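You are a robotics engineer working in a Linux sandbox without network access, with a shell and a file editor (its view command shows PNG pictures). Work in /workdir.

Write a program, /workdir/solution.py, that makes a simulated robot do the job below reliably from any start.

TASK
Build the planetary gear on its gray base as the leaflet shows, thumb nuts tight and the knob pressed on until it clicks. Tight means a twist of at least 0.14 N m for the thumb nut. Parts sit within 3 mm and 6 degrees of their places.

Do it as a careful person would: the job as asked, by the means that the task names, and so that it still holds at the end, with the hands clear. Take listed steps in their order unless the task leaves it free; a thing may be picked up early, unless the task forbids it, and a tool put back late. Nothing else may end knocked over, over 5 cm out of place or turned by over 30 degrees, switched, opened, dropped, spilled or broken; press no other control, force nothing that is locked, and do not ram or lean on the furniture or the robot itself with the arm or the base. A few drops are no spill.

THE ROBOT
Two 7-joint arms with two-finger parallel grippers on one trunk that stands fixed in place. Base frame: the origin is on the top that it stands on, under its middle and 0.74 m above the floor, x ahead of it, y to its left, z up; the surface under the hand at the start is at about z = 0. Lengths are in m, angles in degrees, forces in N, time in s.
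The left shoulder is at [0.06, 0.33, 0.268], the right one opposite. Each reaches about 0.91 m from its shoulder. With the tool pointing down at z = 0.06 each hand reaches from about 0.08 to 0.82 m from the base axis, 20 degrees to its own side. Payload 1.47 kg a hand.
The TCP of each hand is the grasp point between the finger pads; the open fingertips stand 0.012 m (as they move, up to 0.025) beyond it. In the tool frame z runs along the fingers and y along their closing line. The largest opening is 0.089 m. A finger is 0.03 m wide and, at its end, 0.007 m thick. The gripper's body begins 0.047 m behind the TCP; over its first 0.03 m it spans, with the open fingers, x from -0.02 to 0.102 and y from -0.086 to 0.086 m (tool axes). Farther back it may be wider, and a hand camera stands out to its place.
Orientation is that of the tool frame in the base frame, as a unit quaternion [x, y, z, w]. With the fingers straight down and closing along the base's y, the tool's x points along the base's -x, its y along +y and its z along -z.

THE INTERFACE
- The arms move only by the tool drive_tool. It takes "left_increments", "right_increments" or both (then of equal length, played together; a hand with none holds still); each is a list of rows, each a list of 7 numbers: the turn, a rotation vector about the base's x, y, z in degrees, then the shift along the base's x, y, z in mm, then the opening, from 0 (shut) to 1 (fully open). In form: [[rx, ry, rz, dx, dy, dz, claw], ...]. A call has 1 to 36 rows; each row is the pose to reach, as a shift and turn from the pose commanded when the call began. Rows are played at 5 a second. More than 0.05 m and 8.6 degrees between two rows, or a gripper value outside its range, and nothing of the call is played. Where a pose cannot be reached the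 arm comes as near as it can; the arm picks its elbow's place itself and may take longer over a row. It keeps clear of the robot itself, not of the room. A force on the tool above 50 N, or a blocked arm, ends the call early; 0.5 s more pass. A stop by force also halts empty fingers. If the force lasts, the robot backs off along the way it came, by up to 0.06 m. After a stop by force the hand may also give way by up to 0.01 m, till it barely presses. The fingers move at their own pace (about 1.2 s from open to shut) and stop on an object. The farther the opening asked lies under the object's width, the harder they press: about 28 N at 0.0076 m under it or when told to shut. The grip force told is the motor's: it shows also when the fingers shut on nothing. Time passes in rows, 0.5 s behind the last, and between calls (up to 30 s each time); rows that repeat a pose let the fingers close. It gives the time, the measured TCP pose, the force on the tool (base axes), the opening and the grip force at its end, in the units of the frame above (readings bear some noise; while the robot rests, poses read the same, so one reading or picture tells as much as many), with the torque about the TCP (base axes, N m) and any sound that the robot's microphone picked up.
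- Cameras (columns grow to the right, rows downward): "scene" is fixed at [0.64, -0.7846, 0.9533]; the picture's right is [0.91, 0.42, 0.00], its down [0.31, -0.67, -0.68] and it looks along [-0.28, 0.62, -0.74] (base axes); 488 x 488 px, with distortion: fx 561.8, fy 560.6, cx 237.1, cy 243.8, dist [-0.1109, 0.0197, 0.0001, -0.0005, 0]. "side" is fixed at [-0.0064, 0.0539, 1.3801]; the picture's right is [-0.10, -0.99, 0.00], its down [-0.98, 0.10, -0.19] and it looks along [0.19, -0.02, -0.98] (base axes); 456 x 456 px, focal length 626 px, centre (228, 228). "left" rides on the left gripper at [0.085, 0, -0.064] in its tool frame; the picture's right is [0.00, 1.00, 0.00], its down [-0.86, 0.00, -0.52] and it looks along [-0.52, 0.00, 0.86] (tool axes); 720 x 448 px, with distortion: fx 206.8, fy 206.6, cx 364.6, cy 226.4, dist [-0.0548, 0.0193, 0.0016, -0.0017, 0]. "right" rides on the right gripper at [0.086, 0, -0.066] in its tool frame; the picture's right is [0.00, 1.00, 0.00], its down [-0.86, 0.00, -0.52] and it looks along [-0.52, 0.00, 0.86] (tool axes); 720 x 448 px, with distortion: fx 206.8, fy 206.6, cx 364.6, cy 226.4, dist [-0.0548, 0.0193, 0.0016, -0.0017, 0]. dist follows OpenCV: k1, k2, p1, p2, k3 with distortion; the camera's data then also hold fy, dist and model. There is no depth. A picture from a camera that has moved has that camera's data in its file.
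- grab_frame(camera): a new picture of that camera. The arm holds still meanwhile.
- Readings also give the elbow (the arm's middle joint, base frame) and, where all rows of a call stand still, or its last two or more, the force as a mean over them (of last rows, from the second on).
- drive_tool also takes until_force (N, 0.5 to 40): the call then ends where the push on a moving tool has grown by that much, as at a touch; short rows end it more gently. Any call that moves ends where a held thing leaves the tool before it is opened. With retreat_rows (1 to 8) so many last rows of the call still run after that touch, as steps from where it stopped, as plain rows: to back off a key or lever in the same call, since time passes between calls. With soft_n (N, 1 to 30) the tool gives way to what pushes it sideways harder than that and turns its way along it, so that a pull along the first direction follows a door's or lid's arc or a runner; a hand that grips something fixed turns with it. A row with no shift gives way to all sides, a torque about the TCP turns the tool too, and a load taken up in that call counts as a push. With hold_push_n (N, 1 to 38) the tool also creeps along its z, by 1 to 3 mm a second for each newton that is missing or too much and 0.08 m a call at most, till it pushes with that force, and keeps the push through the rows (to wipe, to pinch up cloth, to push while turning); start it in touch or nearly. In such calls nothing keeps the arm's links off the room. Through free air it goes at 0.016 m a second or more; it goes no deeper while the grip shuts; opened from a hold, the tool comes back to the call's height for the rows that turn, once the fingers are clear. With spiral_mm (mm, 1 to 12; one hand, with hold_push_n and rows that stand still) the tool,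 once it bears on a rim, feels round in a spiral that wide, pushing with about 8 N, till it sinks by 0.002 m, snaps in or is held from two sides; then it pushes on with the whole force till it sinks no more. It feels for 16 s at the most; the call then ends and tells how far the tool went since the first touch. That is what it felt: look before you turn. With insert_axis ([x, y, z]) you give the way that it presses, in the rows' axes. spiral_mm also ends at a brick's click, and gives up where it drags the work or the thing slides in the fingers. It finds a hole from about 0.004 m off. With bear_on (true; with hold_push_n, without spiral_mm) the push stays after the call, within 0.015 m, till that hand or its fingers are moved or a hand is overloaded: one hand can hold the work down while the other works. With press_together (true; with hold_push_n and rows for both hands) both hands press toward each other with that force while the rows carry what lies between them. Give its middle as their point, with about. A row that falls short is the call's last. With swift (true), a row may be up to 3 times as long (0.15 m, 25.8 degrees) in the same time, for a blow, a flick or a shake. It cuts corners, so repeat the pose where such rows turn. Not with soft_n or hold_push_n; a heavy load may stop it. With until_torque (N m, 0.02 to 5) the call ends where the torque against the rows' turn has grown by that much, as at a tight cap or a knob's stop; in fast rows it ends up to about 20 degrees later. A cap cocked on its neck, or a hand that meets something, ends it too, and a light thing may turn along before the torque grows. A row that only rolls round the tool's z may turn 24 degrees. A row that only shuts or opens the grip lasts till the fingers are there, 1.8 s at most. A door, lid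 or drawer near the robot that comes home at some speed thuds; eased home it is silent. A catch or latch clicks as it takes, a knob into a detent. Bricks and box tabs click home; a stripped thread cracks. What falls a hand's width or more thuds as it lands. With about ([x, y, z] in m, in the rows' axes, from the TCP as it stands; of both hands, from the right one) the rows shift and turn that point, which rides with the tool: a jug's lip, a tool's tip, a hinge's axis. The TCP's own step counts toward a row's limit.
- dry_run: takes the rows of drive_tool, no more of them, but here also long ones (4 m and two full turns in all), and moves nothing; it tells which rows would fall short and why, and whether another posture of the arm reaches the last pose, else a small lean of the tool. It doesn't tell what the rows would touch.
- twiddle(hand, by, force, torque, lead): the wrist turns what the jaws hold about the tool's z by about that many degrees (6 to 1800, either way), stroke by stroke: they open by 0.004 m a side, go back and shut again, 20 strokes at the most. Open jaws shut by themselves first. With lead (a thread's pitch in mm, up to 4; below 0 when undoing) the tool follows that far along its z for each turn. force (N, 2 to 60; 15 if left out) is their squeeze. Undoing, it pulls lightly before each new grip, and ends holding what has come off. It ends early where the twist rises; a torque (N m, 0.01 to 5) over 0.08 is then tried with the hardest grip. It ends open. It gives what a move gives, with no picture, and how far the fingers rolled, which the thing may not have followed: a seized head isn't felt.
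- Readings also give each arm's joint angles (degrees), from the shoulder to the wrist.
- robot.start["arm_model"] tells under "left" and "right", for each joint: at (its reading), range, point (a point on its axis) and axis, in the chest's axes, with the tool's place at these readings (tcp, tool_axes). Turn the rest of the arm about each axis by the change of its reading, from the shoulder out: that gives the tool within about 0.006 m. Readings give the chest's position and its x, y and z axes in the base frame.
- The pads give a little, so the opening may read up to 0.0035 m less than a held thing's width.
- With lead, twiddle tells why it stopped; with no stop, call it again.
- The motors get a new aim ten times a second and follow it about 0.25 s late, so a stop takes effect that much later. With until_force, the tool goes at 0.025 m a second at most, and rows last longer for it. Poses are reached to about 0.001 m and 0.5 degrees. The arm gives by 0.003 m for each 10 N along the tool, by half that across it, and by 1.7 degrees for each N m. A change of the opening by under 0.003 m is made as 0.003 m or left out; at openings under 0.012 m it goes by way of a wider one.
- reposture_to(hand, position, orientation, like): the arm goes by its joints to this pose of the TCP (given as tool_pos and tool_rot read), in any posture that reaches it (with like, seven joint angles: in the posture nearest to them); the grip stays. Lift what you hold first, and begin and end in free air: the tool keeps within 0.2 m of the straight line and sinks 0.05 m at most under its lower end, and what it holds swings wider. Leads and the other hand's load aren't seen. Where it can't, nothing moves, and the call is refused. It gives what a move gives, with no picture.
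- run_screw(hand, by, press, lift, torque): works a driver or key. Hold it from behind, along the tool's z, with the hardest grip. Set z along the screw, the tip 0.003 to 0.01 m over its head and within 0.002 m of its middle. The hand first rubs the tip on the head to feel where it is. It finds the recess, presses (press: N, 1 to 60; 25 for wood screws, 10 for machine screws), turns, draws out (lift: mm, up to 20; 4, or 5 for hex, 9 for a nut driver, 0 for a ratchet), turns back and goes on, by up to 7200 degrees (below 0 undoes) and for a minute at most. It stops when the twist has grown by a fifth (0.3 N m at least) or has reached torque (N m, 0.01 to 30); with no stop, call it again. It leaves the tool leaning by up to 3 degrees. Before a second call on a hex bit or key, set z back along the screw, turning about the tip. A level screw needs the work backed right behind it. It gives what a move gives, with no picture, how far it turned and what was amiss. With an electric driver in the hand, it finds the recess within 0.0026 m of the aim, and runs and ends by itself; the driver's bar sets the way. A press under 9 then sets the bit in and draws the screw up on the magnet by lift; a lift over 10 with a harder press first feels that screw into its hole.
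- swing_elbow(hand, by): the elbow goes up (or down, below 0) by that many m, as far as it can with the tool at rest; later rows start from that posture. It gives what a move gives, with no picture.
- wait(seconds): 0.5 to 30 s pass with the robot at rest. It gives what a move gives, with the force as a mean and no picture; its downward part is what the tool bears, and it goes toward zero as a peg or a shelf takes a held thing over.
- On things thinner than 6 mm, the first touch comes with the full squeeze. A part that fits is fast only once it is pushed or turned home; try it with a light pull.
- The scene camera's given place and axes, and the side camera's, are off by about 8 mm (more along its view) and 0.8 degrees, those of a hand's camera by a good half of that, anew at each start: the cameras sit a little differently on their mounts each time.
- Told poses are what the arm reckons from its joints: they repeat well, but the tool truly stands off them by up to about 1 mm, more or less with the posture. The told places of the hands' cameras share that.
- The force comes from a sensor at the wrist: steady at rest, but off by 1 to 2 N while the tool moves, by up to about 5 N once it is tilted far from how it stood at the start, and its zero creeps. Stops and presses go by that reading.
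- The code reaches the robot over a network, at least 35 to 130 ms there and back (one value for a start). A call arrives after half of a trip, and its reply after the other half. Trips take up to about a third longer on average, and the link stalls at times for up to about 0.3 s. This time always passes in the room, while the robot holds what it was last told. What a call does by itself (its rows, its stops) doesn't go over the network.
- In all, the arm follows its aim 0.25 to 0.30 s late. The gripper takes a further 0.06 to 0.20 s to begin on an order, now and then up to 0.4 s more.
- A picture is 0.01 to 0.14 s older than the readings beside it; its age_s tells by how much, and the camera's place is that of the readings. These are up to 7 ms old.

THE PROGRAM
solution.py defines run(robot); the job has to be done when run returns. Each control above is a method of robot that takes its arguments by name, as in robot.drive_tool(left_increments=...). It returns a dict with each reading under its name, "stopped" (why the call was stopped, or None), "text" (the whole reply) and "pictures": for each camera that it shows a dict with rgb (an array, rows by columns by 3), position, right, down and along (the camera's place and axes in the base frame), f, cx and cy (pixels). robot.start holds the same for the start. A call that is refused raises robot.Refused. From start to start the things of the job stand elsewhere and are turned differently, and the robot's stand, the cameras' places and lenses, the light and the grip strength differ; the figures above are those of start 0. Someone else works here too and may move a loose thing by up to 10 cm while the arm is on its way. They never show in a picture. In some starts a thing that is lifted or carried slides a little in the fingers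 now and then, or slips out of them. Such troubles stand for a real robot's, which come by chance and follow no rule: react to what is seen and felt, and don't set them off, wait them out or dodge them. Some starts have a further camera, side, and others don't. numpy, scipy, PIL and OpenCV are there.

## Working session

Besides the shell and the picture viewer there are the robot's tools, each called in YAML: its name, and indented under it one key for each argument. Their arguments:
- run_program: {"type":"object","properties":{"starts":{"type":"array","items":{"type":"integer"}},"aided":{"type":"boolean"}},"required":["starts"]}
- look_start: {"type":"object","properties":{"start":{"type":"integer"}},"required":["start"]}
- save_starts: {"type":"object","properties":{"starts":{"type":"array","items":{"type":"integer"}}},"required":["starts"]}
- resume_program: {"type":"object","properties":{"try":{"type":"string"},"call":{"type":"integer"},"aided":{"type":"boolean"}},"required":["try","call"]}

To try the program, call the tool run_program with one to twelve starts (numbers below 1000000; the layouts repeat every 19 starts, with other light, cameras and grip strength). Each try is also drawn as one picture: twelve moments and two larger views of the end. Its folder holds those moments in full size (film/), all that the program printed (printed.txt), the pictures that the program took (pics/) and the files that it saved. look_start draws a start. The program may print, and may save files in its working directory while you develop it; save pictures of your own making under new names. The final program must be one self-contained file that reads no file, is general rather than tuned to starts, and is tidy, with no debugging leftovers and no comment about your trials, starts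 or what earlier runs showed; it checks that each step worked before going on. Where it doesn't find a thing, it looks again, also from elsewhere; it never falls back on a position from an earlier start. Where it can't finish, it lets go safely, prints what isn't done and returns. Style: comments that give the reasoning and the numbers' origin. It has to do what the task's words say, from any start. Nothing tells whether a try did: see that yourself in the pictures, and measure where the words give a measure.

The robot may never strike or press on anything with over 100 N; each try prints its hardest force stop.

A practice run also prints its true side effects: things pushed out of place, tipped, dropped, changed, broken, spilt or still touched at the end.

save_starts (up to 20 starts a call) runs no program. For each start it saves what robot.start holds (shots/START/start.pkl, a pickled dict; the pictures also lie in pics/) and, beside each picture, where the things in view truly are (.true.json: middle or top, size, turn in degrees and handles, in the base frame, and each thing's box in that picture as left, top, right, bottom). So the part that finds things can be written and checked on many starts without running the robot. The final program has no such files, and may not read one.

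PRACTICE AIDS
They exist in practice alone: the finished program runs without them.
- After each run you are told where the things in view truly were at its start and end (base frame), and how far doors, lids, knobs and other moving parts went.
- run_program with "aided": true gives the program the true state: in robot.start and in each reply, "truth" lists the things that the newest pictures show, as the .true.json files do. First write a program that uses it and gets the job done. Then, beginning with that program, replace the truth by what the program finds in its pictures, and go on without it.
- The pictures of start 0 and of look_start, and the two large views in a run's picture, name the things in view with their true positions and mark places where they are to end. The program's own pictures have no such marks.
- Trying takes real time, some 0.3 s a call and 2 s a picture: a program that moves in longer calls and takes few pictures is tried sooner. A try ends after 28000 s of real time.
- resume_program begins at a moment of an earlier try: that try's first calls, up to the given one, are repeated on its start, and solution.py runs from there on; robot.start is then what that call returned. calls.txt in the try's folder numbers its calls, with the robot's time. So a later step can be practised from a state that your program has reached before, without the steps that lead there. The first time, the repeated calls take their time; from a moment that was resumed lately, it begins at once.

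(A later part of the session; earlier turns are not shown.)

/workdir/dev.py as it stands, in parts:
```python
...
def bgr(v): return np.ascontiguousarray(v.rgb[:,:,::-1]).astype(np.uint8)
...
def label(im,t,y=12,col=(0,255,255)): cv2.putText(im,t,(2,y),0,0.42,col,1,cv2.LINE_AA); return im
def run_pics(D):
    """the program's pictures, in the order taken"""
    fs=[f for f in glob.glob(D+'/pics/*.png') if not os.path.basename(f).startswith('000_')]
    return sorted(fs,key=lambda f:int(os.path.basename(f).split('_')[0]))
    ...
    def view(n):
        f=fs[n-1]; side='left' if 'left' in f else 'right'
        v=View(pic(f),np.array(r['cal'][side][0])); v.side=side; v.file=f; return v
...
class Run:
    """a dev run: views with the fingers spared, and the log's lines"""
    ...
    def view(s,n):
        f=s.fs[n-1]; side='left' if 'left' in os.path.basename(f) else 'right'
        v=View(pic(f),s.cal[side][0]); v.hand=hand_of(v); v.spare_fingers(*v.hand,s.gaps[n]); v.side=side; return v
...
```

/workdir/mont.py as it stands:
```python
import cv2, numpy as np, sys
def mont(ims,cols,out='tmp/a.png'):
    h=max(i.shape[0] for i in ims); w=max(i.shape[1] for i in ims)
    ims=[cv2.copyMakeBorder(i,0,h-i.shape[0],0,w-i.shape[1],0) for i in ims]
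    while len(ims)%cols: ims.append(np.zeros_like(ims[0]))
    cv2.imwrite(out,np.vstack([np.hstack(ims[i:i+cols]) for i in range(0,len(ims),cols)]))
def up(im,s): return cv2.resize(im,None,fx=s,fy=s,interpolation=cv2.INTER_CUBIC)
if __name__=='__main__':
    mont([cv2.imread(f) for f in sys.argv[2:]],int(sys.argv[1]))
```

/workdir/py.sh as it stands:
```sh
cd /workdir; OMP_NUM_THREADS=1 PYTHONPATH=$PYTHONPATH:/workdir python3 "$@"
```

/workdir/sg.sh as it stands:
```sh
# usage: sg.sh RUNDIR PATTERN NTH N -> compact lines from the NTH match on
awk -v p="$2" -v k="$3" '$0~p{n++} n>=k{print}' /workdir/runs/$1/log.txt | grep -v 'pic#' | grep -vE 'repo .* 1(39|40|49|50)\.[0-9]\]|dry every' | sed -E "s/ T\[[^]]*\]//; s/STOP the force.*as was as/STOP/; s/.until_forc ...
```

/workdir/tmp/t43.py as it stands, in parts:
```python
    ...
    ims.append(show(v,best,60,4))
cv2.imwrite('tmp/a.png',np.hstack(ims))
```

run_program:
  starts: [100,101,102,103,104,105,106,107,108,109]
  aided: false

```text
start 100: the program ran to its end; ended at 1457 s after 631 calls; force stops 0; side effects: none; picture: runs/042_start100/film.png
truly, at the start (base frame, m): ball bearing middle [0.064, 0.073, 0.006], turned -24.0 degrees; planet pin middle [0.379, 0.111, 0.029], turned -90.0 degrees; flanged bushing middle [0.321, 0.078, 0.01], turned 19.0 degrees; planet gear middle [0.262, 0.142, 0.01], turned 41.0 degrees; tall spacer middle [0.505, 0.335, 0.013], turned -178.0 degrees; planet pin middle [0.379, 0.071, 0.029], turned -90.0 degrees; flanged bushing middle [0.421, -0.118, 0.01], turned 167.0 degrees; planet gear middle [0.286, -0.099, 0.01], turned -35.0 degrees; tall spacer middle [0.111, 0.135, 0.013], turned -108.0 degrees; planet pin middle [0.379, 0.031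, 0.029], turned -90.0 degrees; flanged bushing middle [0.278, 0.019, 0.01], turned -56.0 degrees; planet gear middle [0.46, 0.009, 0.01], turned -155.0 degrees; tall spacer middle [0.494, -0.097, 0.013], turned 135.0 degrees; sun gear middle [0.496, 0.262, 0.032], turned 91.0 degrees; ring gear middle [0.215, 0.519, 0.009], turned 77.0 degrees; carrier plate middle [0.394, 0.472, 0.009], turned -143.0 degrees
truly, at the end (base frame, m): ball bearing middle [0.315, 0.28, 0.017], turned -14.0 degrees; planet pin middle [0.298, 0.251, 0.029], turned -89.0 degrees; flanged bushing middle [0.298, 0.251, 0.028], turned 51.0 degrees; planet gear middle [0.298, 0.251, 0.032], turned 72.0 degrees; tall spacer middle [0.334, 0.247, 0.031], turned -150.0 degrees; planet pin middle [0.298, 0.309, 0.029], turned -16.0 degrees; flanged bushing middle [0.349, 0.28, 0.028], turned 156.0 degrees; planet gear middle [0.349, 0.28, 0.032], turned -24.0 degrees; tall spacer middle [0.277, 0.28, 0.031], turned -35.0 degrees; planet pin middle [0.349, 0.28, 0.029], turned -140.0 degrees; flanged bushing middle [0.298, 0.309, 0.028], turned 0.0 degrees; planet gear middle [0.299, 0.309, 0.032], turned -121.0 degrees; tall spacer middle [0.334, 0.313, 0.031], turned -176.0 degrees; sun gear middle [0.315, 0.28, 0.044], turned 90.0 degrees; ring gear middle [0.316, 0.281, 0.027], turned 9.0 degrees; carrier plate middle [0.317, 0.283, 0.052], turned 150.0 degrees
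The spacer: it is no longer where it was seen.
The spacer: it doesn't seem to sit in its place.
The planetary gear is built.

start 101: the program ran to its end; ended at 1374 s after 542 calls; force stops 0; side effects: none; picture: runs/042_start101/film.png
truly, at the start (base frame, m): ball bearing middle [0.166, -0.012, 0.006], turned -12.0 degrees; planet pin middle [0.388, -0.1, 0.029], turned -89.0 degrees; flanged bushing middle [0.184, -0.194, 0.01], turned -141.0 degrees; planet gear middle [0.355, -0.366, 0.01], turned -10.0 degrees; tall spacer middle [0.459, -0.06, 0.013], turned 114.0 degrees; planet pin middle [0.389, -0.14, 0.029], turned -89.0 degrees; flanged bushing middle [0.516, -0.098, 0.01], turned -174.0 degrees; planet gear middle [0.163, -0.084, 0.01], turned -8.0 degrees; tall spacer middle [0.325, -0.116, 0.013], turned 112.0 degrees; planet pin middle [0.39, -0.18, 0.029], turned -89.0 degrees; flanged bushing middle [0.211, 0.119, 0.01], turned -154.0 degrees; planet gear middle [0.417, -0.368, 0.01], turned 6.0 degrees; tall spacer middle [0.473, -0.162, 0.013], turned -134.0 degrees; sun gear middle [0.161, -0.285, 0.032], turned -23.0 degrees; ring gear middle [0.236, 0.268, 0.009], turned 102.0 degrees; carrier plate middle [0.408, 0.311, 0.009], turned -141.0 degrees
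truly, at the end (base frame, m): ball bearing middle [0.315, 0.03, 0.017], turned 4.0 degrees; planet pin middle [0.298, 0.001, 0.029], turned -73.0 degrees; flanged bushing middle [0.298, 0.001, 0.028], turned -126.0 degrees; planet gear middle [0.298, 0.001, 0.032], turned 2.0 degrees; tall spacer middle [0.277, 0.03, 0.031], turned 108.0 degrees; planet pin middle [0.298, 0.059, 0.029], turned 2.0 degrees; flanged bushing middle [0.298, 0.059, 0.028], turned -111.0 degrees; planet gear middle [0.349, 0.03, 0.032], turned 2.0 degrees; tall spacer middle [0.334, -0.003, 0.031], turned 130.0 degrees; planet pin middle [0.349, 0.03, 0.029], turned -120.0 degrees; flanged bushing middle [0.349, 0.03, 0.028], turned 133.0 degrees; planet gear middle [0.298, 0.059, 0.032], turned 74.0 degrees; tall spacer middle [0.334, 0.063, 0.031], turned -162.0 degrees; sun gear middle [0.315, 0.03, 0.044], turned -63.0 degrees; ring gear middle [0.315, 0.03, 0.027], turned 94.0 degrees; carrier plate middle [0.317, 0.033, 0.052], turned 150.0 degrees
The bushing: the base seems to have moved.
The planetary gear is built.

start 102: the program ran to its end; ended at 1263 s after 506 calls; force stops 0; side effects: none; picture: runs/042_start102/film.png
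truly, at the start (base frame, m): ball bearing middle [0.58, -0.167, 0.006], turned -31.0 degrees; planet pin middle [0.452, 0.034, 0.029], turned -110.0 degrees; flanged bushing middle [0.14, 0.182, 0.01], turned -12.0 degrees; planet gear middle [0.159, 0.096, 0.01], turned 145.0 degrees; tall spacer middle [0.139, -0.016, 0.013], turned -69.0 degrees; planet pin middle [0.438, -0.004, 0.029], turned -110.0 degrees; flanged bushing middle [0.484, 0.314, 0.01], turned -107.0 degrees; planet gear middle [0.25, -0.05, 0.01], turned 120.0 degrees; tall spacer middle [0.413, -0.233, 0.013], turned 175.0 degrees; planet pin middle [0.424, -0.041, 0.029], turned -110.0 degrees; flanged bushing middle [0.509, 0.114, 0.01], turned -43.0 degrees; planet gear middle [0.247, 0.038, 0.01], turned -48.0 degrees; tall spacer middle [0.431, -0.183, 0.013], turned -176.0 degrees; sun gear middle [0.287, -0.167, 0.032], turned -80.0 degrees; ring gear middle [0.238, 0.384, 0.009], turned -13.0 degrees; carrier plate middle [0.484, 0.415, 0.009], turned 31.0 degrees
truly, at the end (base frame, m): ball bearing middle [0.315, 0.181, 0.017], turned 15.0 degrees; planet pin middle [0.298, 0.152, 0.029], turned -108.0 degrees; flanged bushing middle [0.349, 0.181, 0.028], turned -12.0 degrees; planet gear middle [0.298, 0.152, 0.032], turned -167.0 degrees; tall spacer middle [0.335, 0.214, 0.031], turned 9.0 degrees; planet pin middle [0.299, 0.21, 0.029], turned -44.0 degrees; flanged bushing middle [0.299, 0.21, 0.028], turned -108.0 degrees; planet gear middle [0.299, 0.21, 0.032], turned 167.0 degrees; tall spacer middle [0.277, 0.181, 0.031], turned -142.0 degrees; planet pin middle [0.349, 0.181, 0.029], turned -148.0 degrees; flanged bushing middle [0.298, 0.152, 0.028], turned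 -16.0 degrees; planet gear middle [0.349, 0.181, 0.032], turned -47.0 degrees; tall spacer middle [0.335, 0.148, 0.031], turned -143.0 degrees; sun gear middle [0.315, 0.181, 0.044], turned -61.0 degrees; ring gear middle [0.316, 0.182, 0.027], turned 0.0 degrees; carrier plate middle [0.317, 0.178, 0.052], turned 30.0 degrees
The planetary gear is built.

start 103: the program ran to its end; ended at 1458 s after 618 calls; force stops 0; side effects: none; picture: runs/042_start103/film.png
truly, at the start (base frame, m): ball bearing middle [0.535, -0.263, 0.006], turned -120.0 degrees; planet pin middle [0.326, -0.082, 0.029], turned -79.0 degrees; flanged bushing middle [0.068, -0.119, 0.01], turned 24.0 degrees; planet gear middle [0.183, 0.183, 0.01], turned -71.0 degrees; tall spacer middle [0.141, -0.207, 0.013], turned -14.0 degrees; planet pin middle [0.334, -0.121, 0.029], turned -79.0 degrees; flanged bushing middle [0.507, -0.022, 0.01], turned -45.0 degrees; planet gear middle [0.398, -0.282, 0.01], turned 131.0 degrees; tall spacer middle [0.174, -0.274, 0.013], turned 23.0 degrees; planet pin middle [0.341, -0.16, 0.029], turned -79.0 degrees; flanged bushing middle [0.095, -0.04, 0.01], turned -11.0 degrees; tall spacer middle [0.456, 0.097, 0.013], turned -81.0 degrees; sun gear middle [0.233, -0.186, 0.032], turned -1.0 degrees; ring gear middle [0.266, 0.377, 0.009], turned -126.0 degrees; carrier plate middle [0.463, 0.388, 0.009], turned -154.0 degrees; thumb nut middle [0.412, 0.193, 0.011], turned -161.0 degrees
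truly, at the end (base frame, m): ball bearing middle [0.314, 0.08, 0.017], turned -60.0 degrees; planet pin middle [0.298, 0.05, 0.029], turned -55.0 degrees; flanged bushing middle [0.348, 0.08, 0.028], turned 49.0 degrees; tall spacer middle [0.276, 0.079, 0.031], turned 51.0 degrees; planet pin middle [0.298, 0.109, 0.029], turned -6.0 degrees; flanged bushing middle [0.298, 0.05, 0.028], turned -44.0 degrees; planet gear middle [0.348, 0.08, 0.032], turned 143.0 degrees; tall spacer middle [0.333, 0.113, 0.031], turned -57.0 degrees; planet pin middle [0.348, 0.08, 0.029], turned -106.0 degrees; flanged bushing middle [0.298, 0.109, 0.028], turned -1.0 degrees; planet gear middle [0.298, 0.05, 0.032], turned 119.0 degrees; tall spacer middle [0.334, 0.047, 0.031], turned -89.0 degrees; sun gear middle [0.314, 0.08, 0.044], turned 32.0 degrees; ring gear middle [0.314, 0.079, 0.027], turned 154.0 degrees; carrier plate middle [0.316, 0.082, 0.052], turned 150.0 degrees; thumb nut middle [0.277, 0.08, 0.061], turned 154.0 degrees
The bearing: the base seems to have moved.
The planet gear: the fingers didn't close on it.
The planetary gear is built.

start 104: the program ran to its end; ended at 1379 s after 619 calls; force stops 0; side effects: none; picture: runs/042_start104/film.png
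truly, at the start (base frame, m): ball bearing middle [0.3, 0.102, 0.006], turned -54.0 degrees; planet pin middle [0.432, 0.245, 0.029], turned -90.0 degrees; flanged bushing middle [0.499, 0.439, 0.01], turned -105.0 degrees; planet gear middle [0.179, 0.376, 0.01], turned 38.0 degrees; tall spacer middle [0.461, 0.362, 0.013], turned 92.0 degrees; planet pin middle [0.432, 0.205, 0.029], turned -90.0 degrees; flanged bushing middle [0.212, 0.066, 0.01], turned -104.0 degrees; planet gear middle [0.192, 0.227, 0.01], turned -92.0 degrees; tall spacer middle [0.495, 0.476, 0.013], turned -13.0 degrees; planet pin middle [0.433, 0.165, 0.029], turned -90.0 degrees; flanged bushing middle [0.516, 0.11, 0.01], turned -77.0 degrees; planet gear middle [0.209, 0.008, 0.01], turned -18.0 degrees; tall spacer middle [0.364, 0.182, 0.013], turned -90.0 degrees; sun gear middle [0.325, 0.049, 0.032], turned -13.0 degrees; ring gear middle [0.111, 0.53, 0.009], turned -52.0 degrees; carrier plate middle [0.489, 0.628, 0.009], turned -130.0 degrees
truly, at the end (base frame, m): ball bearing middle [0.315, 0.38, 0.017], turned -17.0 degrees; planet pin middle [0.298, 0.351, 0.029], turned -89.0 degrees; flanged bushing middle [0.298, 0.351, 0.028], turned -165.0 degrees; planet gear middle [0.298, 0.409, 0.032], turned 26.0 degrees; tall spacer middle [0.334, 0.413, 0.031], turned 113.0 degrees; planet pin middle [0.298, 0.409, 0.029], turned -45.0 degrees; flanged bushing middle [0.298, 0.409, 0.028], turned -25.0 degrees; planet gear middle [0.298, 0.351, 0.032], turned -47.0 degrees; tall spacer middle [0.277, 0.38, 0.031], turned -30.0 degrees; planet pin middle [0.348, 0.38, 0.029], turned 32.0 degrees; flanged bushing middle [0.348, 0.38, 0.028], turned 16.0 degrees;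 planet gear middle [0.348, 0.38, 0.032], turned 101.0 degrees; tall spacer middle [0.334, 0.347, 0.031], turned -84.0 degrees; sun gear middle [0.315, 0.38, 0.044], turned 26.0 degrees; ring gear middle [0.314, 0.38, 0.027], turned -119.0 degrees; carrier plate middle [0.317, 0.383, 0.052], turned 150.0 degrees
The planet gear: it is no longer where it was seen.
The ring gear: it doesn't seem to sit in its place.
The ring gear: it lay askew.
The planetary gear is built.

start 105: the program ran to its end; ended at 1261 s after 510 calls; force stops 0; side effects: none; picture: runs/042_start105/film.png
truly, at the start (base frame, m): ball bearing middle [0.479, -0.084, 0.006], turned -148.0 degrees; planet pin middle [0.37, -0.023, 0.029], turned -78.0 degrees; flanged bushing middle [0.307, -0.062, 0.01], turned -76.0 degrees; planet gear middle [0.45, 0.155, 0.01], turned 82.0 degrees; tall spacer middle [0.271, -0.123, 0.013], turned -125.0 degrees; planet pin middle [0.378, -0.063, 0.029], turned -78.0 degrees; flanged bushing middle [0.521, 0.028, 0.01], turned -17.0 degrees; planet gear middle [0.151, 0.03, 0.01], turned -107.0 degrees; tall spacer middle [0.285, -0.23, 0.013], turned -165.0 degrees; planet pin middle [0.386, -0.102, 0.029], turned -78.0 degrees; flanged bushing middle [0.212, 0.017, 0.01], turned -157.0 degrees; planet gear middle [0.218, -0.139, 0.01], turned 164.0 degrees; tall spacer middle [0.607, -0.142, 0.013], turned -94.0 degrees; sun gear middle [0.44, -0.247, 0.032], turned 138.0 degrees; ring gear middle [0.299, 0.434, 0.009], turned -50.0 degrees; carrier plate middle [0.483, 0.469, 0.009], turned 130.0 degrees
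truly, at the end (base frame, m): ball bearing middle [0.314, 0.18, 0.017], turned -164.0 degrees; planet pin middle [0.298, 0.151, 0.029], turned -59.0 degrees; flanged bushing middle [0.298, 0.209, 0.028], turned -14.0 degrees; planet gear middle [0.348, 0.18, 0.032], turned 50.0 degrees; tall spacer middle [0.333, 0.213, 0.031], turned -45.0 degrees; planet pin middle [0.298, 0.209, 0.029], turned -2.0 degrees; flanged bushing middle [0.298, 0.151, 0.028], turned 12.0 degrees; planet gear middle [0.298, 0.151, 0.032], turned -116.0 degrees; tall spacer middle [0.277, 0.18, 0.031], turned -132.0 degrees; planet pin middle [0.348, 0.18, 0.029], turned -119.0 degrees; flanged bushing middle [0.348, 0.18, 0.028], turned -159.0 degrees; planet gear middle [0.298, 0.208, 0.032], turned -118.0 degrees; tall spacer middle [0.334, 0.147, 0.031], turned -128.0 degrees; sun gear middle [0.314, 0.18, 0.044], turned 176.0 degrees; ring gear middle [0.315, 0.18, 0.027], turned -128.0 degrees; carrier plate middle [0.316, 0.177, 0.052], turned 30.0 degrees
The bearing: it is no longer where it was seen.
The planetary gear is built.

start 106: the program ran to its end; ended at 1286 s after 521 calls; force stops 0; side effects: none; picture: runs/042_start106/film.png
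truly, at the start (base frame, m): ball bearing middle [0.521, -0.15, 0.006], turned 134.0 degrees; planet pin middle [0.393, 0.02, 0.029], turned -86.0 degrees; flanged bushing middle [0.53, -0.004, 0.01], turned 89.0 degrees; planet gear middle [0.305, -0.081, 0.01], turned 88.0 degrees; tall spacer middle [0.324, 0.032, 0.013], turned -160.0 degrees; planet pin middle [0.396, -0.02, 0.029], turned -86.0 degrees; flanged bushing middle [0.542, 0.152, 0.01], turned 11.0 degrees; planet gear middle [0.468, -0.054, 0.01], turned -71.0 degrees; tall spacer middle [0.306, -0.168, 0.013], turned 69.0 degrees; planet pin middle [0.399, -0.06, 0.029], turned -86.0 degrees; flanged bushing middle [0.111, -0.087, 0.01], turned 7.0 degrees; planet gear middle [0.178, 0.125, 0.01], turned 149.0 degrees; tall spacer middle [0.174, -0.155, 0.013], turned 127.0 degrees; sun gear middle [0.218, -0.037, 0.032], turned -172.0 degrees; ring gear middle [0.184, 0.464, 0.009], turned -96.0 degrees; carrier plate middle [0.378, 0.466, 0.009], turned -104.0 degrees
truly, at the end (base frame, m): ball bearing middle [0.314, 0.18, 0.017], turned 121.0 degrees; planet pin middle [0.297, 0.151, 0.029], turned -79.0 degrees; flanged bushing middle [0.298, 0.209, 0.028], turned 144.0 degrees; planet gear middle [0.297, 0.209, 0.032], turned 143.0 degrees; tall spacer middle [0.333, 0.147, 0.031], turned -139.0 degrees; flanged bushing middle [0.297, 0.151, 0.028], turned 30.0 degrees; planet gear middle [0.297, 0.151, 0.032], turned -74.0 degrees; tall spacer middle [0.334, 0.213, 0.031], turned 117.0 degrees; planet pin middle [0.348, 0.179, 0.029], turned -116.0 degrees; flanged bushing middle [0.348, 0.179, 0.028], turned 21.0 degrees; planet gear middle [0.348, 0.179, 0.032], turned 140.0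 degrees; tall spacer middle [0.276, 0.18, 0.031], turned 175.0 degrees; sun gear middle [0.314, 0.179, 0.044], turned -149.0 degrees; ring gear middle [0.314, 0.178, 0.027], turned -104.0 degrees; carrier plate middle [0.316, 0.182, 0.052], turned 150.0 degrees; thumb nut middle [0.276, 0.18, 0.061], turned -178.0 degrees
The thumb nut: it slipped out of the fingers.
The planetary gear is built.

start 107: the program ran to its end; ended at 1402 s after 604 calls; force stops 0; side effects: none; picture: runs/042_start107/film.png
truly, at the start (base frame, m): ball bearing middle [0.216, -0.044, 0.006], turned -77.0 degrees; planet pin middle [0.379, 0.032, 0.029], turned -94.0 degrees; flanged bushing middle [0.46, 0.208, 0.01], turned 2.0 degrees; planet gear middle [0.475, -0.082, 0.01], turned 57.0 degrees; tall spacer middle [0.244, -0.218, 0.013], turned -75.0 degrees; planet pin middle [0.376, -0.008, 0.029], turned -94.0 degrees; flanged bushing middle [0.443, 0.078, 0.01], turned 26.0 degrees; planet gear middle [0.155, 0.188, 0.01], turned -137.0 degrees; tall spacer middle [0.443, 0.25, 0.013], turned -165.0 degrees; planet pin middle [0.373, -0.048, 0.029], turned -94.0 degrees; flanged bushing middle [0.201, 0.033, 0.01], turned 56.0 degrees; planet gear middle [0.41, -0.225, 0.01], turned 129.0 degrees; tall spacer middle [0.268, 0.051, 0.013], turned -17.0 degrees; sun gear middle [0.3, -0.123, 0.032], turned 111.0 degrees; ring gear middle [0.305, 0.447, 0.009], turned 178.0 degrees; carrier plate middle [0.469, 0.427, 0.009], turned 84.0 degrees
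truly, at the end (base frame, m): ball bearing middle [0.315, 0.181, 0.017], turned -75.0 degrees; planet pin middle [0.298, 0.151, 0.029], turned -77.0 degrees; flanged bushing middle [0.348, 0.181, 0.028], turned -43.0 degrees; planet gear middle [0.298, 0.152, 0.032], turned 73.0 degrees; tall spacer middle [0.277, 0.181, 0.031], turned -29.0 degrees; flanged bushing middle [0.298, 0.151, 0.028], turned 27.0 degrees; planet gear middle [0.298, 0.209, 0.032], turned -96.0 degrees; tall spacer middle [0.334, 0.213, 0.031], turned -145.0 degrees; planet pin middle [0.348, 0.18, 0.029], turned -137.0 degrees; flanged bushing middle [0.298, 0.21, 0.028], turned 113.0 degrees; planet gear middle [0.348, 0.18, 0.032], turned 119.0 degrees; tall spacer middle [0.334, 0.147, 0.031], turned 14.0 degrees; sun gear middle [0.314, 0.181, 0.044], turned 149.0 degrees; ring gear middle [0.315, 0.18, 0.027], turned 137.0 degrees; carrier plate middle [0.316, 0.177, 0.052], turned 30.0 degrees; thumb nut middle [0.277, 0.18, 0.061], turned 52.0 degrees
The thumb nut: it slipped out of the fingers.
The thumb nut: it slipped out of the fingers.
The knob: it slipped out of the fingers.
The planetary gear is built.

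start 108: the program ran to its end; ended at 1283 s after 516 calls; force stops 0; side effects: none; picture: runs/042_start108/film.png
truly, at the start (base frame, m): ball bearing middle [0.482, -0.214, 0.006], turned -72.0 degrees; planet pin middle [0.363, -0.017, 0.029], turned -90.0 degrees; flanged bushing middle [0.556, -0.147, 0.01], turned -138.0 degrees; planet gear middle [0.221, -0.197, 0.01], turned 145.0 degrees; tall spacer middle [0.208, -0.02, 0.013], turned -112.0 degrees; planet pin middle [0.363, -0.057, 0.029], turned -90.0 degrees; flanged bushing middle [0.126, 0.047, 0.01], turned 74.0 degrees; planet gear middle [0.417, -0.214, 0.01], turned -96.0 degrees; tall spacer middle [0.441, 0.139, 0.013], turned -162.0 degrees; planet pin middle [0.363, -0.097, 0.029], turned -90.0 degrees; flanged bushing middle [0.214, -0.066, 0.01], turned -134.0 degrees; planet gear middle [0.147, 0.22, 0.01], turned -145.0 degrees; tall spacer middle [0.316, -0.106, 0.013], turned 106.0 degrees; sun gear middle [0.471, 0.197, 0.032], turned 71.0 degrees; ring gear middle [0.271, 0.38, 0.009], turned 40.0 degrees; carrier plate middle [0.475, 0.373, 0.009], turned 86.0 degrees
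truly, at the end (base frame, m): ball bearing middle [0.314, 0.13, 0.017], turned -83.0 degrees; planet pin middle [0.297, 0.101, 0.029], turned -80.0 degrees; flanged bushing middle [0.297, 0.101, 0.028], turned -91.0 degrees; planet gear middle [0.298, 0.159, 0.032], turned -146.0 degrees; tall spacer middle [0.333, 0.097, 0.031], turned -101.0 degrees; planet pin middle [0.298, 0.159, 0.029], turned -34.0 degrees; flanged bushing middle [0.348, 0.13, 0.028], turned 106.0 degrees; planet gear middle [0.298, 0.101, 0.032], turned -73.0 degrees; tall spacer middle [0.333, 0.163, 0.031], turned 177.0 degrees; planet pin middle [0.348, 0.13, 0.029], turned -118.0 degrees; flanged bushing middle [0.298, 0.159, 0.028], turned -61.0 degrees; planet gear middle [0.348, 0.129, 0.032], turned -146.0 degrees; tall spacer middle [0.276, 0.129, 0.031], turned 68.0 degrees; sun gear middle [0.314, 0.13, 0.044], turned 61.0 degrees; ring gear middle [0.315, 0.129, 0.027], turned -44.0 degrees; carrier plate middle [0.316, 0.126, 0.052], turned 30.0 degrees
The bushing: it is no longer where it was seen.
The planetary gear is built.

start 109: the program ran to its end; ended at 1527 s after 697 calls; force stops 0; side effects: none; picture: runs/042_start109/film.png
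truly, at the start (base frame, m): ball bearing middle [0.397, -0.173, 0.006], turned -159.0 degrees; planet pin middle [0.398, 0.012, 0.029], turned -73.0 degrees; flanged bushing middle [0.3, -0.103, 0.01], turned -180.0 degrees; planet gear middle [0.137, 0.191, 0.01], turned -114.0 degrees; tall spacer middle [0.313, 0.016, 0.013], turned 130.0 degrees; planet pin middle [0.41, -0.026, 0.029], turned -73.0 degrees; flanged bushing middle [0.235, -0.206, 0.01], turned 81.0 degrees; planet gear middle [0.315, -0.161, 0.01], turned 109.0 degrees; tall spacer middle [0.199, 0.122, 0.013], turned 59.0 degrees; planet pin middle [0.421, -0.064, 0.029], turned -73.0 degrees; flanged bushing middle [0.49, -0.023, 0.01], turned 91.0 degrees; planet gear middle [0.12, -0.093, 0.01], turned 141.0 degrees; tall spacer middle [0.259, 0.006, 0.013], turned 149.0 degrees; sun gear middle [0.245, -0.139, 0.032], turned 85.0 degrees; ring gear middle [0.287, 0.457, 0.009], turned 151.0 degrees; carrier plate middle [0.454, 0.367, 0.009], turned 174.0 degrees
truly, at the end (base frame, m): ball bearing middle [0.314, 0.18, 0.017], turned -131.0 degrees; planet pin middle [0.298, 0.15, 0.029], turned -52.0 degrees; flanged bushing middle [0.298, 0.15, 0.028], turned -142.0 degrees; planet gear middle [0.348, 0.179, 0.032], turned -143.0 degrees; tall spacer middle [0.333, 0.147, 0.031], turned 118.0 degrees; planet pin middle [0.297, 0.209, 0.029], turned 51.0 degrees; flanged bushing middle [0.348, 0.18, 0.028], turned 97.0 degrees; planet gear middle [0.297, 0.208, 0.032], turned 169.0 degrees; tall spacer middle [0.333, 0.212, 0.031], turned 130.0 degrees; planet pin middle [0.348, 0.18, 0.029], turned -119.0 degrees; flanged bushing middle [0.297, 0.209, 0.028], turned 134.0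 degrees; planet gear middle [0.298, 0.15, 0.032], turned -143.0 degrees; tall spacer middle [0.277, 0.18, 0.031], turned 172.0 degrees; sun gear middle [0.314, 0.18, 0.044], turned 122.0 degrees; ring gear middle [0.315, 0.179, 0.027], turned 69.0 degrees; carrier plate middle [0.316, 0.182, 0.052], turned 150.0 degrees
The planet gear: it is no longer where it was seen.
The planetary gear is built.
```

```bash
cd /workdir; ls runs/042_start100/film; cat > tmp/ends.py <<'EOF'
# usage: ends.py RUNPREFIX -> tmp/a.png: the last hand picture of the gear of each try (after the knob), cropped
import os,sys; os.chdir('/workdir'); sys.path.insert(0,'.')
import glob,cv2,json,numpy as np
ims=[]
for D in sorted(glob.glob('runs/%s_*'%sys.argv[1])):
    fs=sorted((f for f in glob.glob(D+'/pics/*.png')),key=lambda f:int(os.path.basename(f).split('_')[0]))
    im=cv2.imread(fs[-1])[130:350,255:475]; im=cv2.resize(im,(300,300),interpolation=cv2.INTER_CUBIC)
    cv2.putText(im,D.split('start')[1],(3,14),0,0.5,(0,255,255),1); ims.append(im)
while len(ims)%5: ims.append(0*ims[0])
cv2.imwrite('tmp/a.png',np.vstack([np.hstack(ims[i:i+5]) for i in range(0,len(ims),5)]))
EOF
sh py.sh tmp/ends.py 042; for d in runs/042_*; do echo $d $(grep -c 'twid.*torque asked' $d/log.txt) $(grep 'twid.*torque asked' $d/log.txt | grep -o "torque': [0-9.]*" | cut -c10- | tr '\n' ' ') snap $(grep -c snap $d/log.txt) $(grep '^#C \(thum\|knob\)' $d/log.txt | sed -E 's/.* ([-0-9.]+)\] m.*/\1/' | tr '\n' ' '); done
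```

```text
00_0s.png
01_40s.png
02_87s.png
03_144s.png
04_202s.png
05_317s.png
06_443s.png
07_686s.png
08_821s.png
09_996s.png
10_1245s.png
11_1457s.png
runs/042_start100 3 0.22 0.22 0.22 snap 1 0.2 0.3 0.0 -2.4
runs/042_start101 3 0.22 0.22 0.22 snap 1 0.4 0.1 0.6 -0.8
runs/042_start102 3 0.22 0.22 0.22 snap 1 0.1 -0.4 -0.0 -0.7
runs/042_start103 3 0.22 0.22 0.22 snap 1 -0.1 0.1 0.8 2.4
runs/042_start104 3 0.22 0.22 0.22 snap 1 0.6 0.1 0.4 -1.7
runs/042_start105 3 0.22 0.22 0.22 snap 1 0.6 0.1 -0.4 -0.6
runs/042_start106 3 0.22 0.22 0.22 snap 1 -0.8 -0.8 -0.7 -1.0
runs/042_start107 3 0.22 0.22 0.22 snap 1 0.3 0.5 0.4 -0.6
runs/042_start108 3 0.22 0.22 0.22 snap 1 -0.7 0.0 -0.5 -1.0
runs/042_start109 3 0.22 0.22 0.22 snap 1 1.0 0.1 0.4 -2.2
```

View /workdir/tmp/a.png

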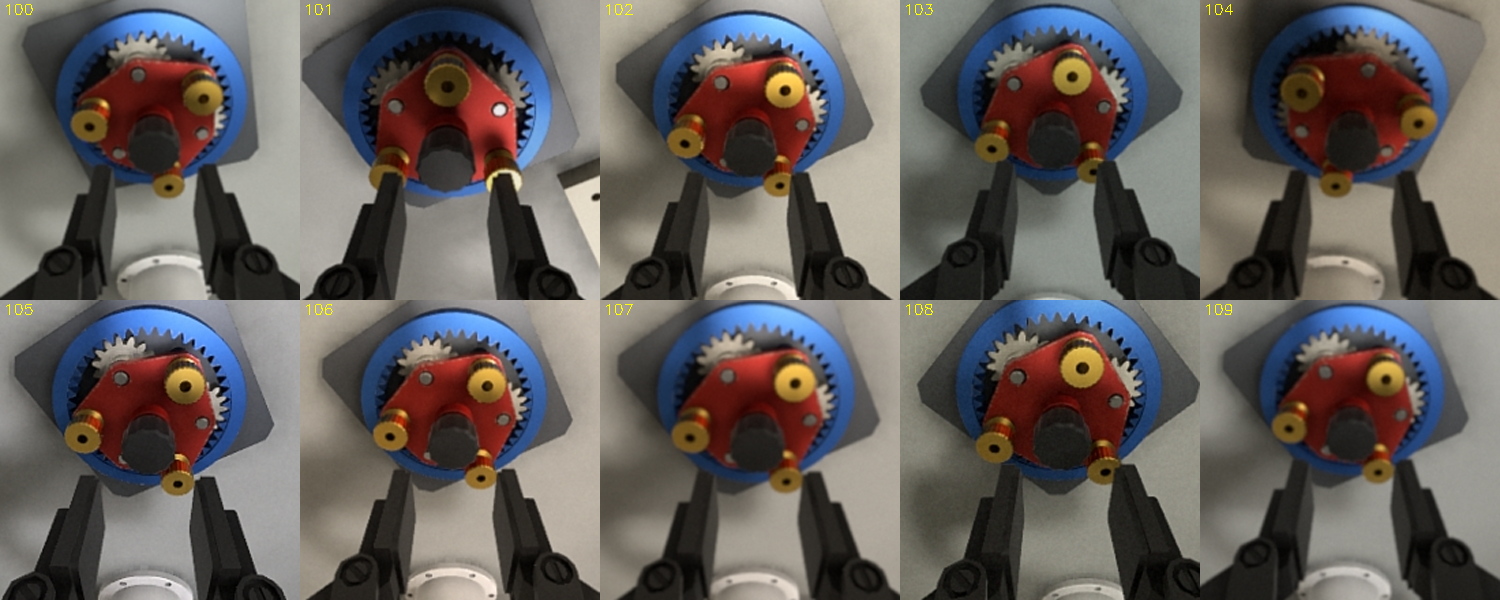

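```bash
cd /workdir && sh sg.sh 042_start104 '#F ring' 1 26 | grep -v repo; echo; n=$(grep -n "spacer: it doesn't" runs/042_start100/log.txt | cut -d: -f1); sed -n "$((n-12)),$((n+12))p" runs/042_start100/log.txt | grep -v 'repo\|pic#' | sed -E "s/ T\[[^]]*\]//" | cut -c1-130; echo; n=$(grep -n "didn't close" runs/042_start103/log.txt | cut -d: -f1); sed -n "$((n-8)),$((n+14))p" runs/042_start103/log.txt | grep -v 'repo\|pic#' | sed -E "s/ T\[[^]]*\]//" | cut -c1-130
```

```text
#F ring gear rin[110 530]52
 351 driv l 569 [313.6 379.7 139.8] y178.6 F[0.3 0.2 0.2] g14.8   
 354 driv l 577 [57.8 555.4 58.0] y-116.7 F[0.0 0.4 0.1] g30.7 {uf5}  
 356 driv l 579 [58.1 555.6 32.0] y-116.7 F[-0.2 0.3 0.0] g30.7 {uf4}  
 357 driv l 580 [58.3 555.3 31.8] y-116.7 F[0.0 0.2 0.3] g16.8   
 358 driv l 582 [58.7 555.5 52.5] y-116.7 F[0.0 0.1 -2.4] g16.8 {uf9}  
 359 driv l 584 [58.5 554.8 160.2] y-116.7 F[-0.1 0.2 -2.3] g16.8   
 361 driv l 588 [316.9 437.2 94.9] y176.2 F[0.0 0.2 -2.1] g16.8   
#H ring pic 98 took [0.1 -1.1 0.3] 
#B True
 363 driv l 590 [317.8 438.1 68.9] y176.2 F[0.0 0.0 -2.2] g16.8 {uf4}  
 364 driv l 592 [317.4 439.2 58.0] y176.2 F[0.0 0.2 -2.2] g16.8 {uf8}  
 365 driv l 594 [317.6 438.7 58.4] y176.2 F[0.0 0.3 0.1] g23.5   
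 366 driv l 595 [317.1 438.6 103.5] y176.3 F[0.0 0.0 0.1] g23.5   
#C ring pic 99 NOT 
## The ring gear: it doesn't seem to sit in its place.
 368 driv l 597 [317.1 438.5 103.3] y176.2 F[-0.1 -0.1 0.1] g30.4   
 369 driv l 599 [317.1 438.5 148.3] y176.3 F[0.0 0.1 0.0] g30.4   
#S ring pic 103 at [314 380] 4 views 4s [313.7 380.7 31.0] tilt 3 m0.57 
 379 driv l 621 [287.8 327.9 81.2] y152.8 F[-0.2 0.1 0.3] g0.0 {uf4}  
 380 driv l 626 [288.0 327.3 59.9] y153.3 F[0.1 1.7 3.0] g0.0 {uf6}  
 381 driv l 628 [288.8 327.6 60.7] y153.2 F[-0.4 0.5 4.7] g7.5   
 382 driv l 629 [287.3 327.1 103.7] y153.2 F[-0.3 0.1 0.0] g8.1   
## The ring gear: it lay askew.
 383 driv l 631 [287.3 327.3 103.8] y153.2 F[-0.1 0.1 -0.2] g14.8   

#H spac pic 122 took [0.0 0.0 0.0] 
#B True
 454 driv l 752 [335.5 246.5 88.4] y150.1 F[-0.1 0.0 0.1] g14.0 {'until_force': 4}  
 455 driv l 754 [335.7 246.2 83.0] y150.1 F[-0.6 -0.3 0.1] g14.0 {'until_force': 8} STOP the force on the tool changed by as much 
#H spac pic 123 took [0.0 0.0 0.0] 
 457 driv l 774 [334.3 246.6 61.7] y151.0 F[5.7 -0.1 -1.4] g14.0 {'hold_push_n': 8, 'spiral_mm': 2, 'insert_axis': [0, 0, -1]}  [(
 458 driv l 776 [334.5 246.6 61.5] y151.0 F[-0.3 0.1 0.0] g20.8   
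 459 driv l 777 [331.3 247.7 106.7] y150.0 F[-0.4 0.1 -0.1] g20.8   
#C spac pic 124 NOT 
## The spacer: it doesn't seem to sit in its place.
 461 driv l 779 [331.5 247.6 106.6] y150.0 F[-0.4 0.0 0.0] g28.0   
 462 driv l 781 [331.7 247.5 151.6] y150.0 F[-0.4 0.0 0.2] g28.0   
#B now [316.0 279.4 0.0] -0.12

   dry every row is in reach
 258 driv l 455 [88.2 73.8 64.1] y15.8 F[1.0 -0.5 0.8] g33.6 {'until_force': 5}  
 260 driv l 457 [87.6 74.1 42.6] y15.8 F[0.6 -0.6 1.0] g33.6 {'until_force': 4}  
 261 driv l 459 [87.9 74.0 42.7] y15.8 F[0.5 -0.5 0.6] g0.0   
## The planet gear: the fingers didn't close on it.
 262 driv l 460 [87.9 74.0 42.6] y15.8 F[0.5 -0.4 0.8] g8.0   
 263 driv l 462 [88.0 74.3 87.8] y15.8 F[0.4 -0.4 0.7] g8.0   
 264 driv l 463 [88.2 74.5 140.2] y16.0 F[0.4 -0.4 1.0] g8.0   
#F planet gear pla[398 -282]53 pla[183 182]51
   dry every row is in reach
 269 driv l 473 [397.9 -282.5 59.4] y116.7 F[0.7 -0.3 0.6] g33.9 {'until_force': 5}  
 271 driv l 475 [397.4 -284.2 38.9] y116.7 F[0.8 -0.4 0.6] g33.9 {'until_force': 4}  
 272 driv l 476 [397.4 -284.2 39.1] y116.7 F[0.4 -0.5 1.4] g20.0   
 273 driv l 478 [397.4 -284.0 58.8] y116.7 F[0.7 -0.5 0.7] g20.0 {'until_force': 9}  
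```

```bash
cd /workdir && grep -n '^#F planet\|^#S\|^##' runs/042_start103/log.txt | cut -c1-120; awk '/#F planet/{f=1} f' runs/042_start103/log.txt | grep -B12 "didn't close" | cut -c1-100; cat > tmp/t44.py <<'EOF'
import os,sys; os.chdir('/workdir'); sys.path.insert(0,'.')
from dev import *
r=Run('runs/'+sys.argv[1])
ims=[label(bgr(r.view(int(n)))[60:400,130:590].copy(),n) for n in sys.argv[2:]]
cv2.imwrite('tmp/a.png',np.hstack(ims))
EOF
```

```text
85:## The bearing: the base seems to have moved.
302:#F planet gear pla[85 73]58 pla[398 -282]53 pla[183 182]51
313:## The planet gear: the fingers didn't close on it.
317:#F planet gear pla[398 -282]53 pla[183 182]51
340:#F planet gear pla[183 182]51
370:#F planet gear pla[176 89]36
719:## The planetary gear is built.
#F planet gear pla[85 73]58 pla[398 -282]53 pla[183 182]51
 253 driv l 445 [298.6 50.0 139.6] y135.7 F[0.3 -0.6 1.0] T[0.06 0.06 0.00] g17.6   
 254 repo l 446 [298.8 49.9 139.7] y135.7 F[0.6 -0.7 0.8] T[0.07 0.09 0.01] g17.6   
 255 repo l 449 [96.3 1.4 139.9] y15.7 F[0.5 -0.5 0.7] T[0.04 0.03 -0.04] g17.6   
 256 repo l 450 [88.6 74.0 140.0] y16.0 F[0.4 -0.3 0.9] T[0.02 0.00 -0.03] g17.6   
   dry every row is in reach
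 257 pic#75 left
 258 driv l 455 [88.2 73.8 64.1] y15.8 F[1.0 -0.5 0.8] T[0.05 0.08 -0.05] g33.6 {'until_force': 5}  
 259 pic#76 left
 260 driv l 457 [87.6 74.1 42.6] y15.8 F[0.6 -0.6 1.0] T[0.05 0.02 -0.04] g33.6 {'until_force': 4}  
 261 driv l 459 [87.9 74.0 42.7] y15.8 F[0.5 -0.5 0.6] T[0.04 0.04 -0.04] g0.0   
## The planet gear: the fingers didn't close on it.
```

```bash
cd /workdir && sh py.sh tmp/t44.py 042_start103 75 76; sed -n '370,392p' runs/042_start103/log.txt | sed -E "s/ T\[[^]]*\]//" | cut -c1-110
```

```text
#F planet gear pla[176 89]36
 307 driv r 542 [298.0 108.6 139.7] y-132.5 F[0.4 0.5 0.4] g25.3   
 308 repo r 546 [269.6 -621.1 380.1] y-29.4 F[0.3 0.6 0.5] g25.3   
 309 repo l 550 [176.6 88.8 139.9] y119.9 F[0.8 -0.7 0.9] g26.9   
   dry every row is in reach
 310 pic#86 left
 311 driv l 554 [176.3 88.5 59.8] y120.9 F[0.5 -0.5 0.8] g33.9 {'until_force': 5}  
 312 pic#87 left
 313 driv l 556 [175.5 88.1 38.7] y121.4 F[0.6 -0.4 0.8] g33.9 {'until_force': 4}  
 314 driv l 558 [175.5 88.1 38.6] y121.4 F[0.4 -0.6 1.0] g18.9   
 315 driv l 560 [175.4 88.3 59.0] y121.4 F[0.5 -0.3 0.4] g18.9 {'until_force': 9}  
 316 driv l 562 [175.5 88.4 160.1] y121.4 F[0.4 -0.6 0.6] g18.9   
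 317 repo l 564 [298.1 49.3 159.9] y119.9 F[0.1 -0.3 0.3] g18.9   
 318 driv l 566 [298.4 49.3 120.6] y119.9 F[0.4 -0.2 0.5] g18.9   
 319 pic#88 left
#H plan pic 88 took [0.0 0.0 0.0] 
#B True
 320 driv l 568 [297.9 50.1 94.0] y120.4 F[0.5 -0.3 0.5] g18.9 {'until_force': 4}  
 321 driv l 572 [298.6 49.1 60.7] y119.9 F[0.3 0.3 3.6] g18.9 {'until_force': 8}  
 322 driv l 573 [298.6 49.4 59.1] y119.9 F[0.8 -0.3 0.9] g25.3   
 323 driv l 575 [298.4 49.5 104.4] y119.9 F[0.4 -0.3 0.7] g25.3   
 324 pic#89 left
#C plan pic 89 [-0.3 -0.2 -0.3] m0.35 ok 
```

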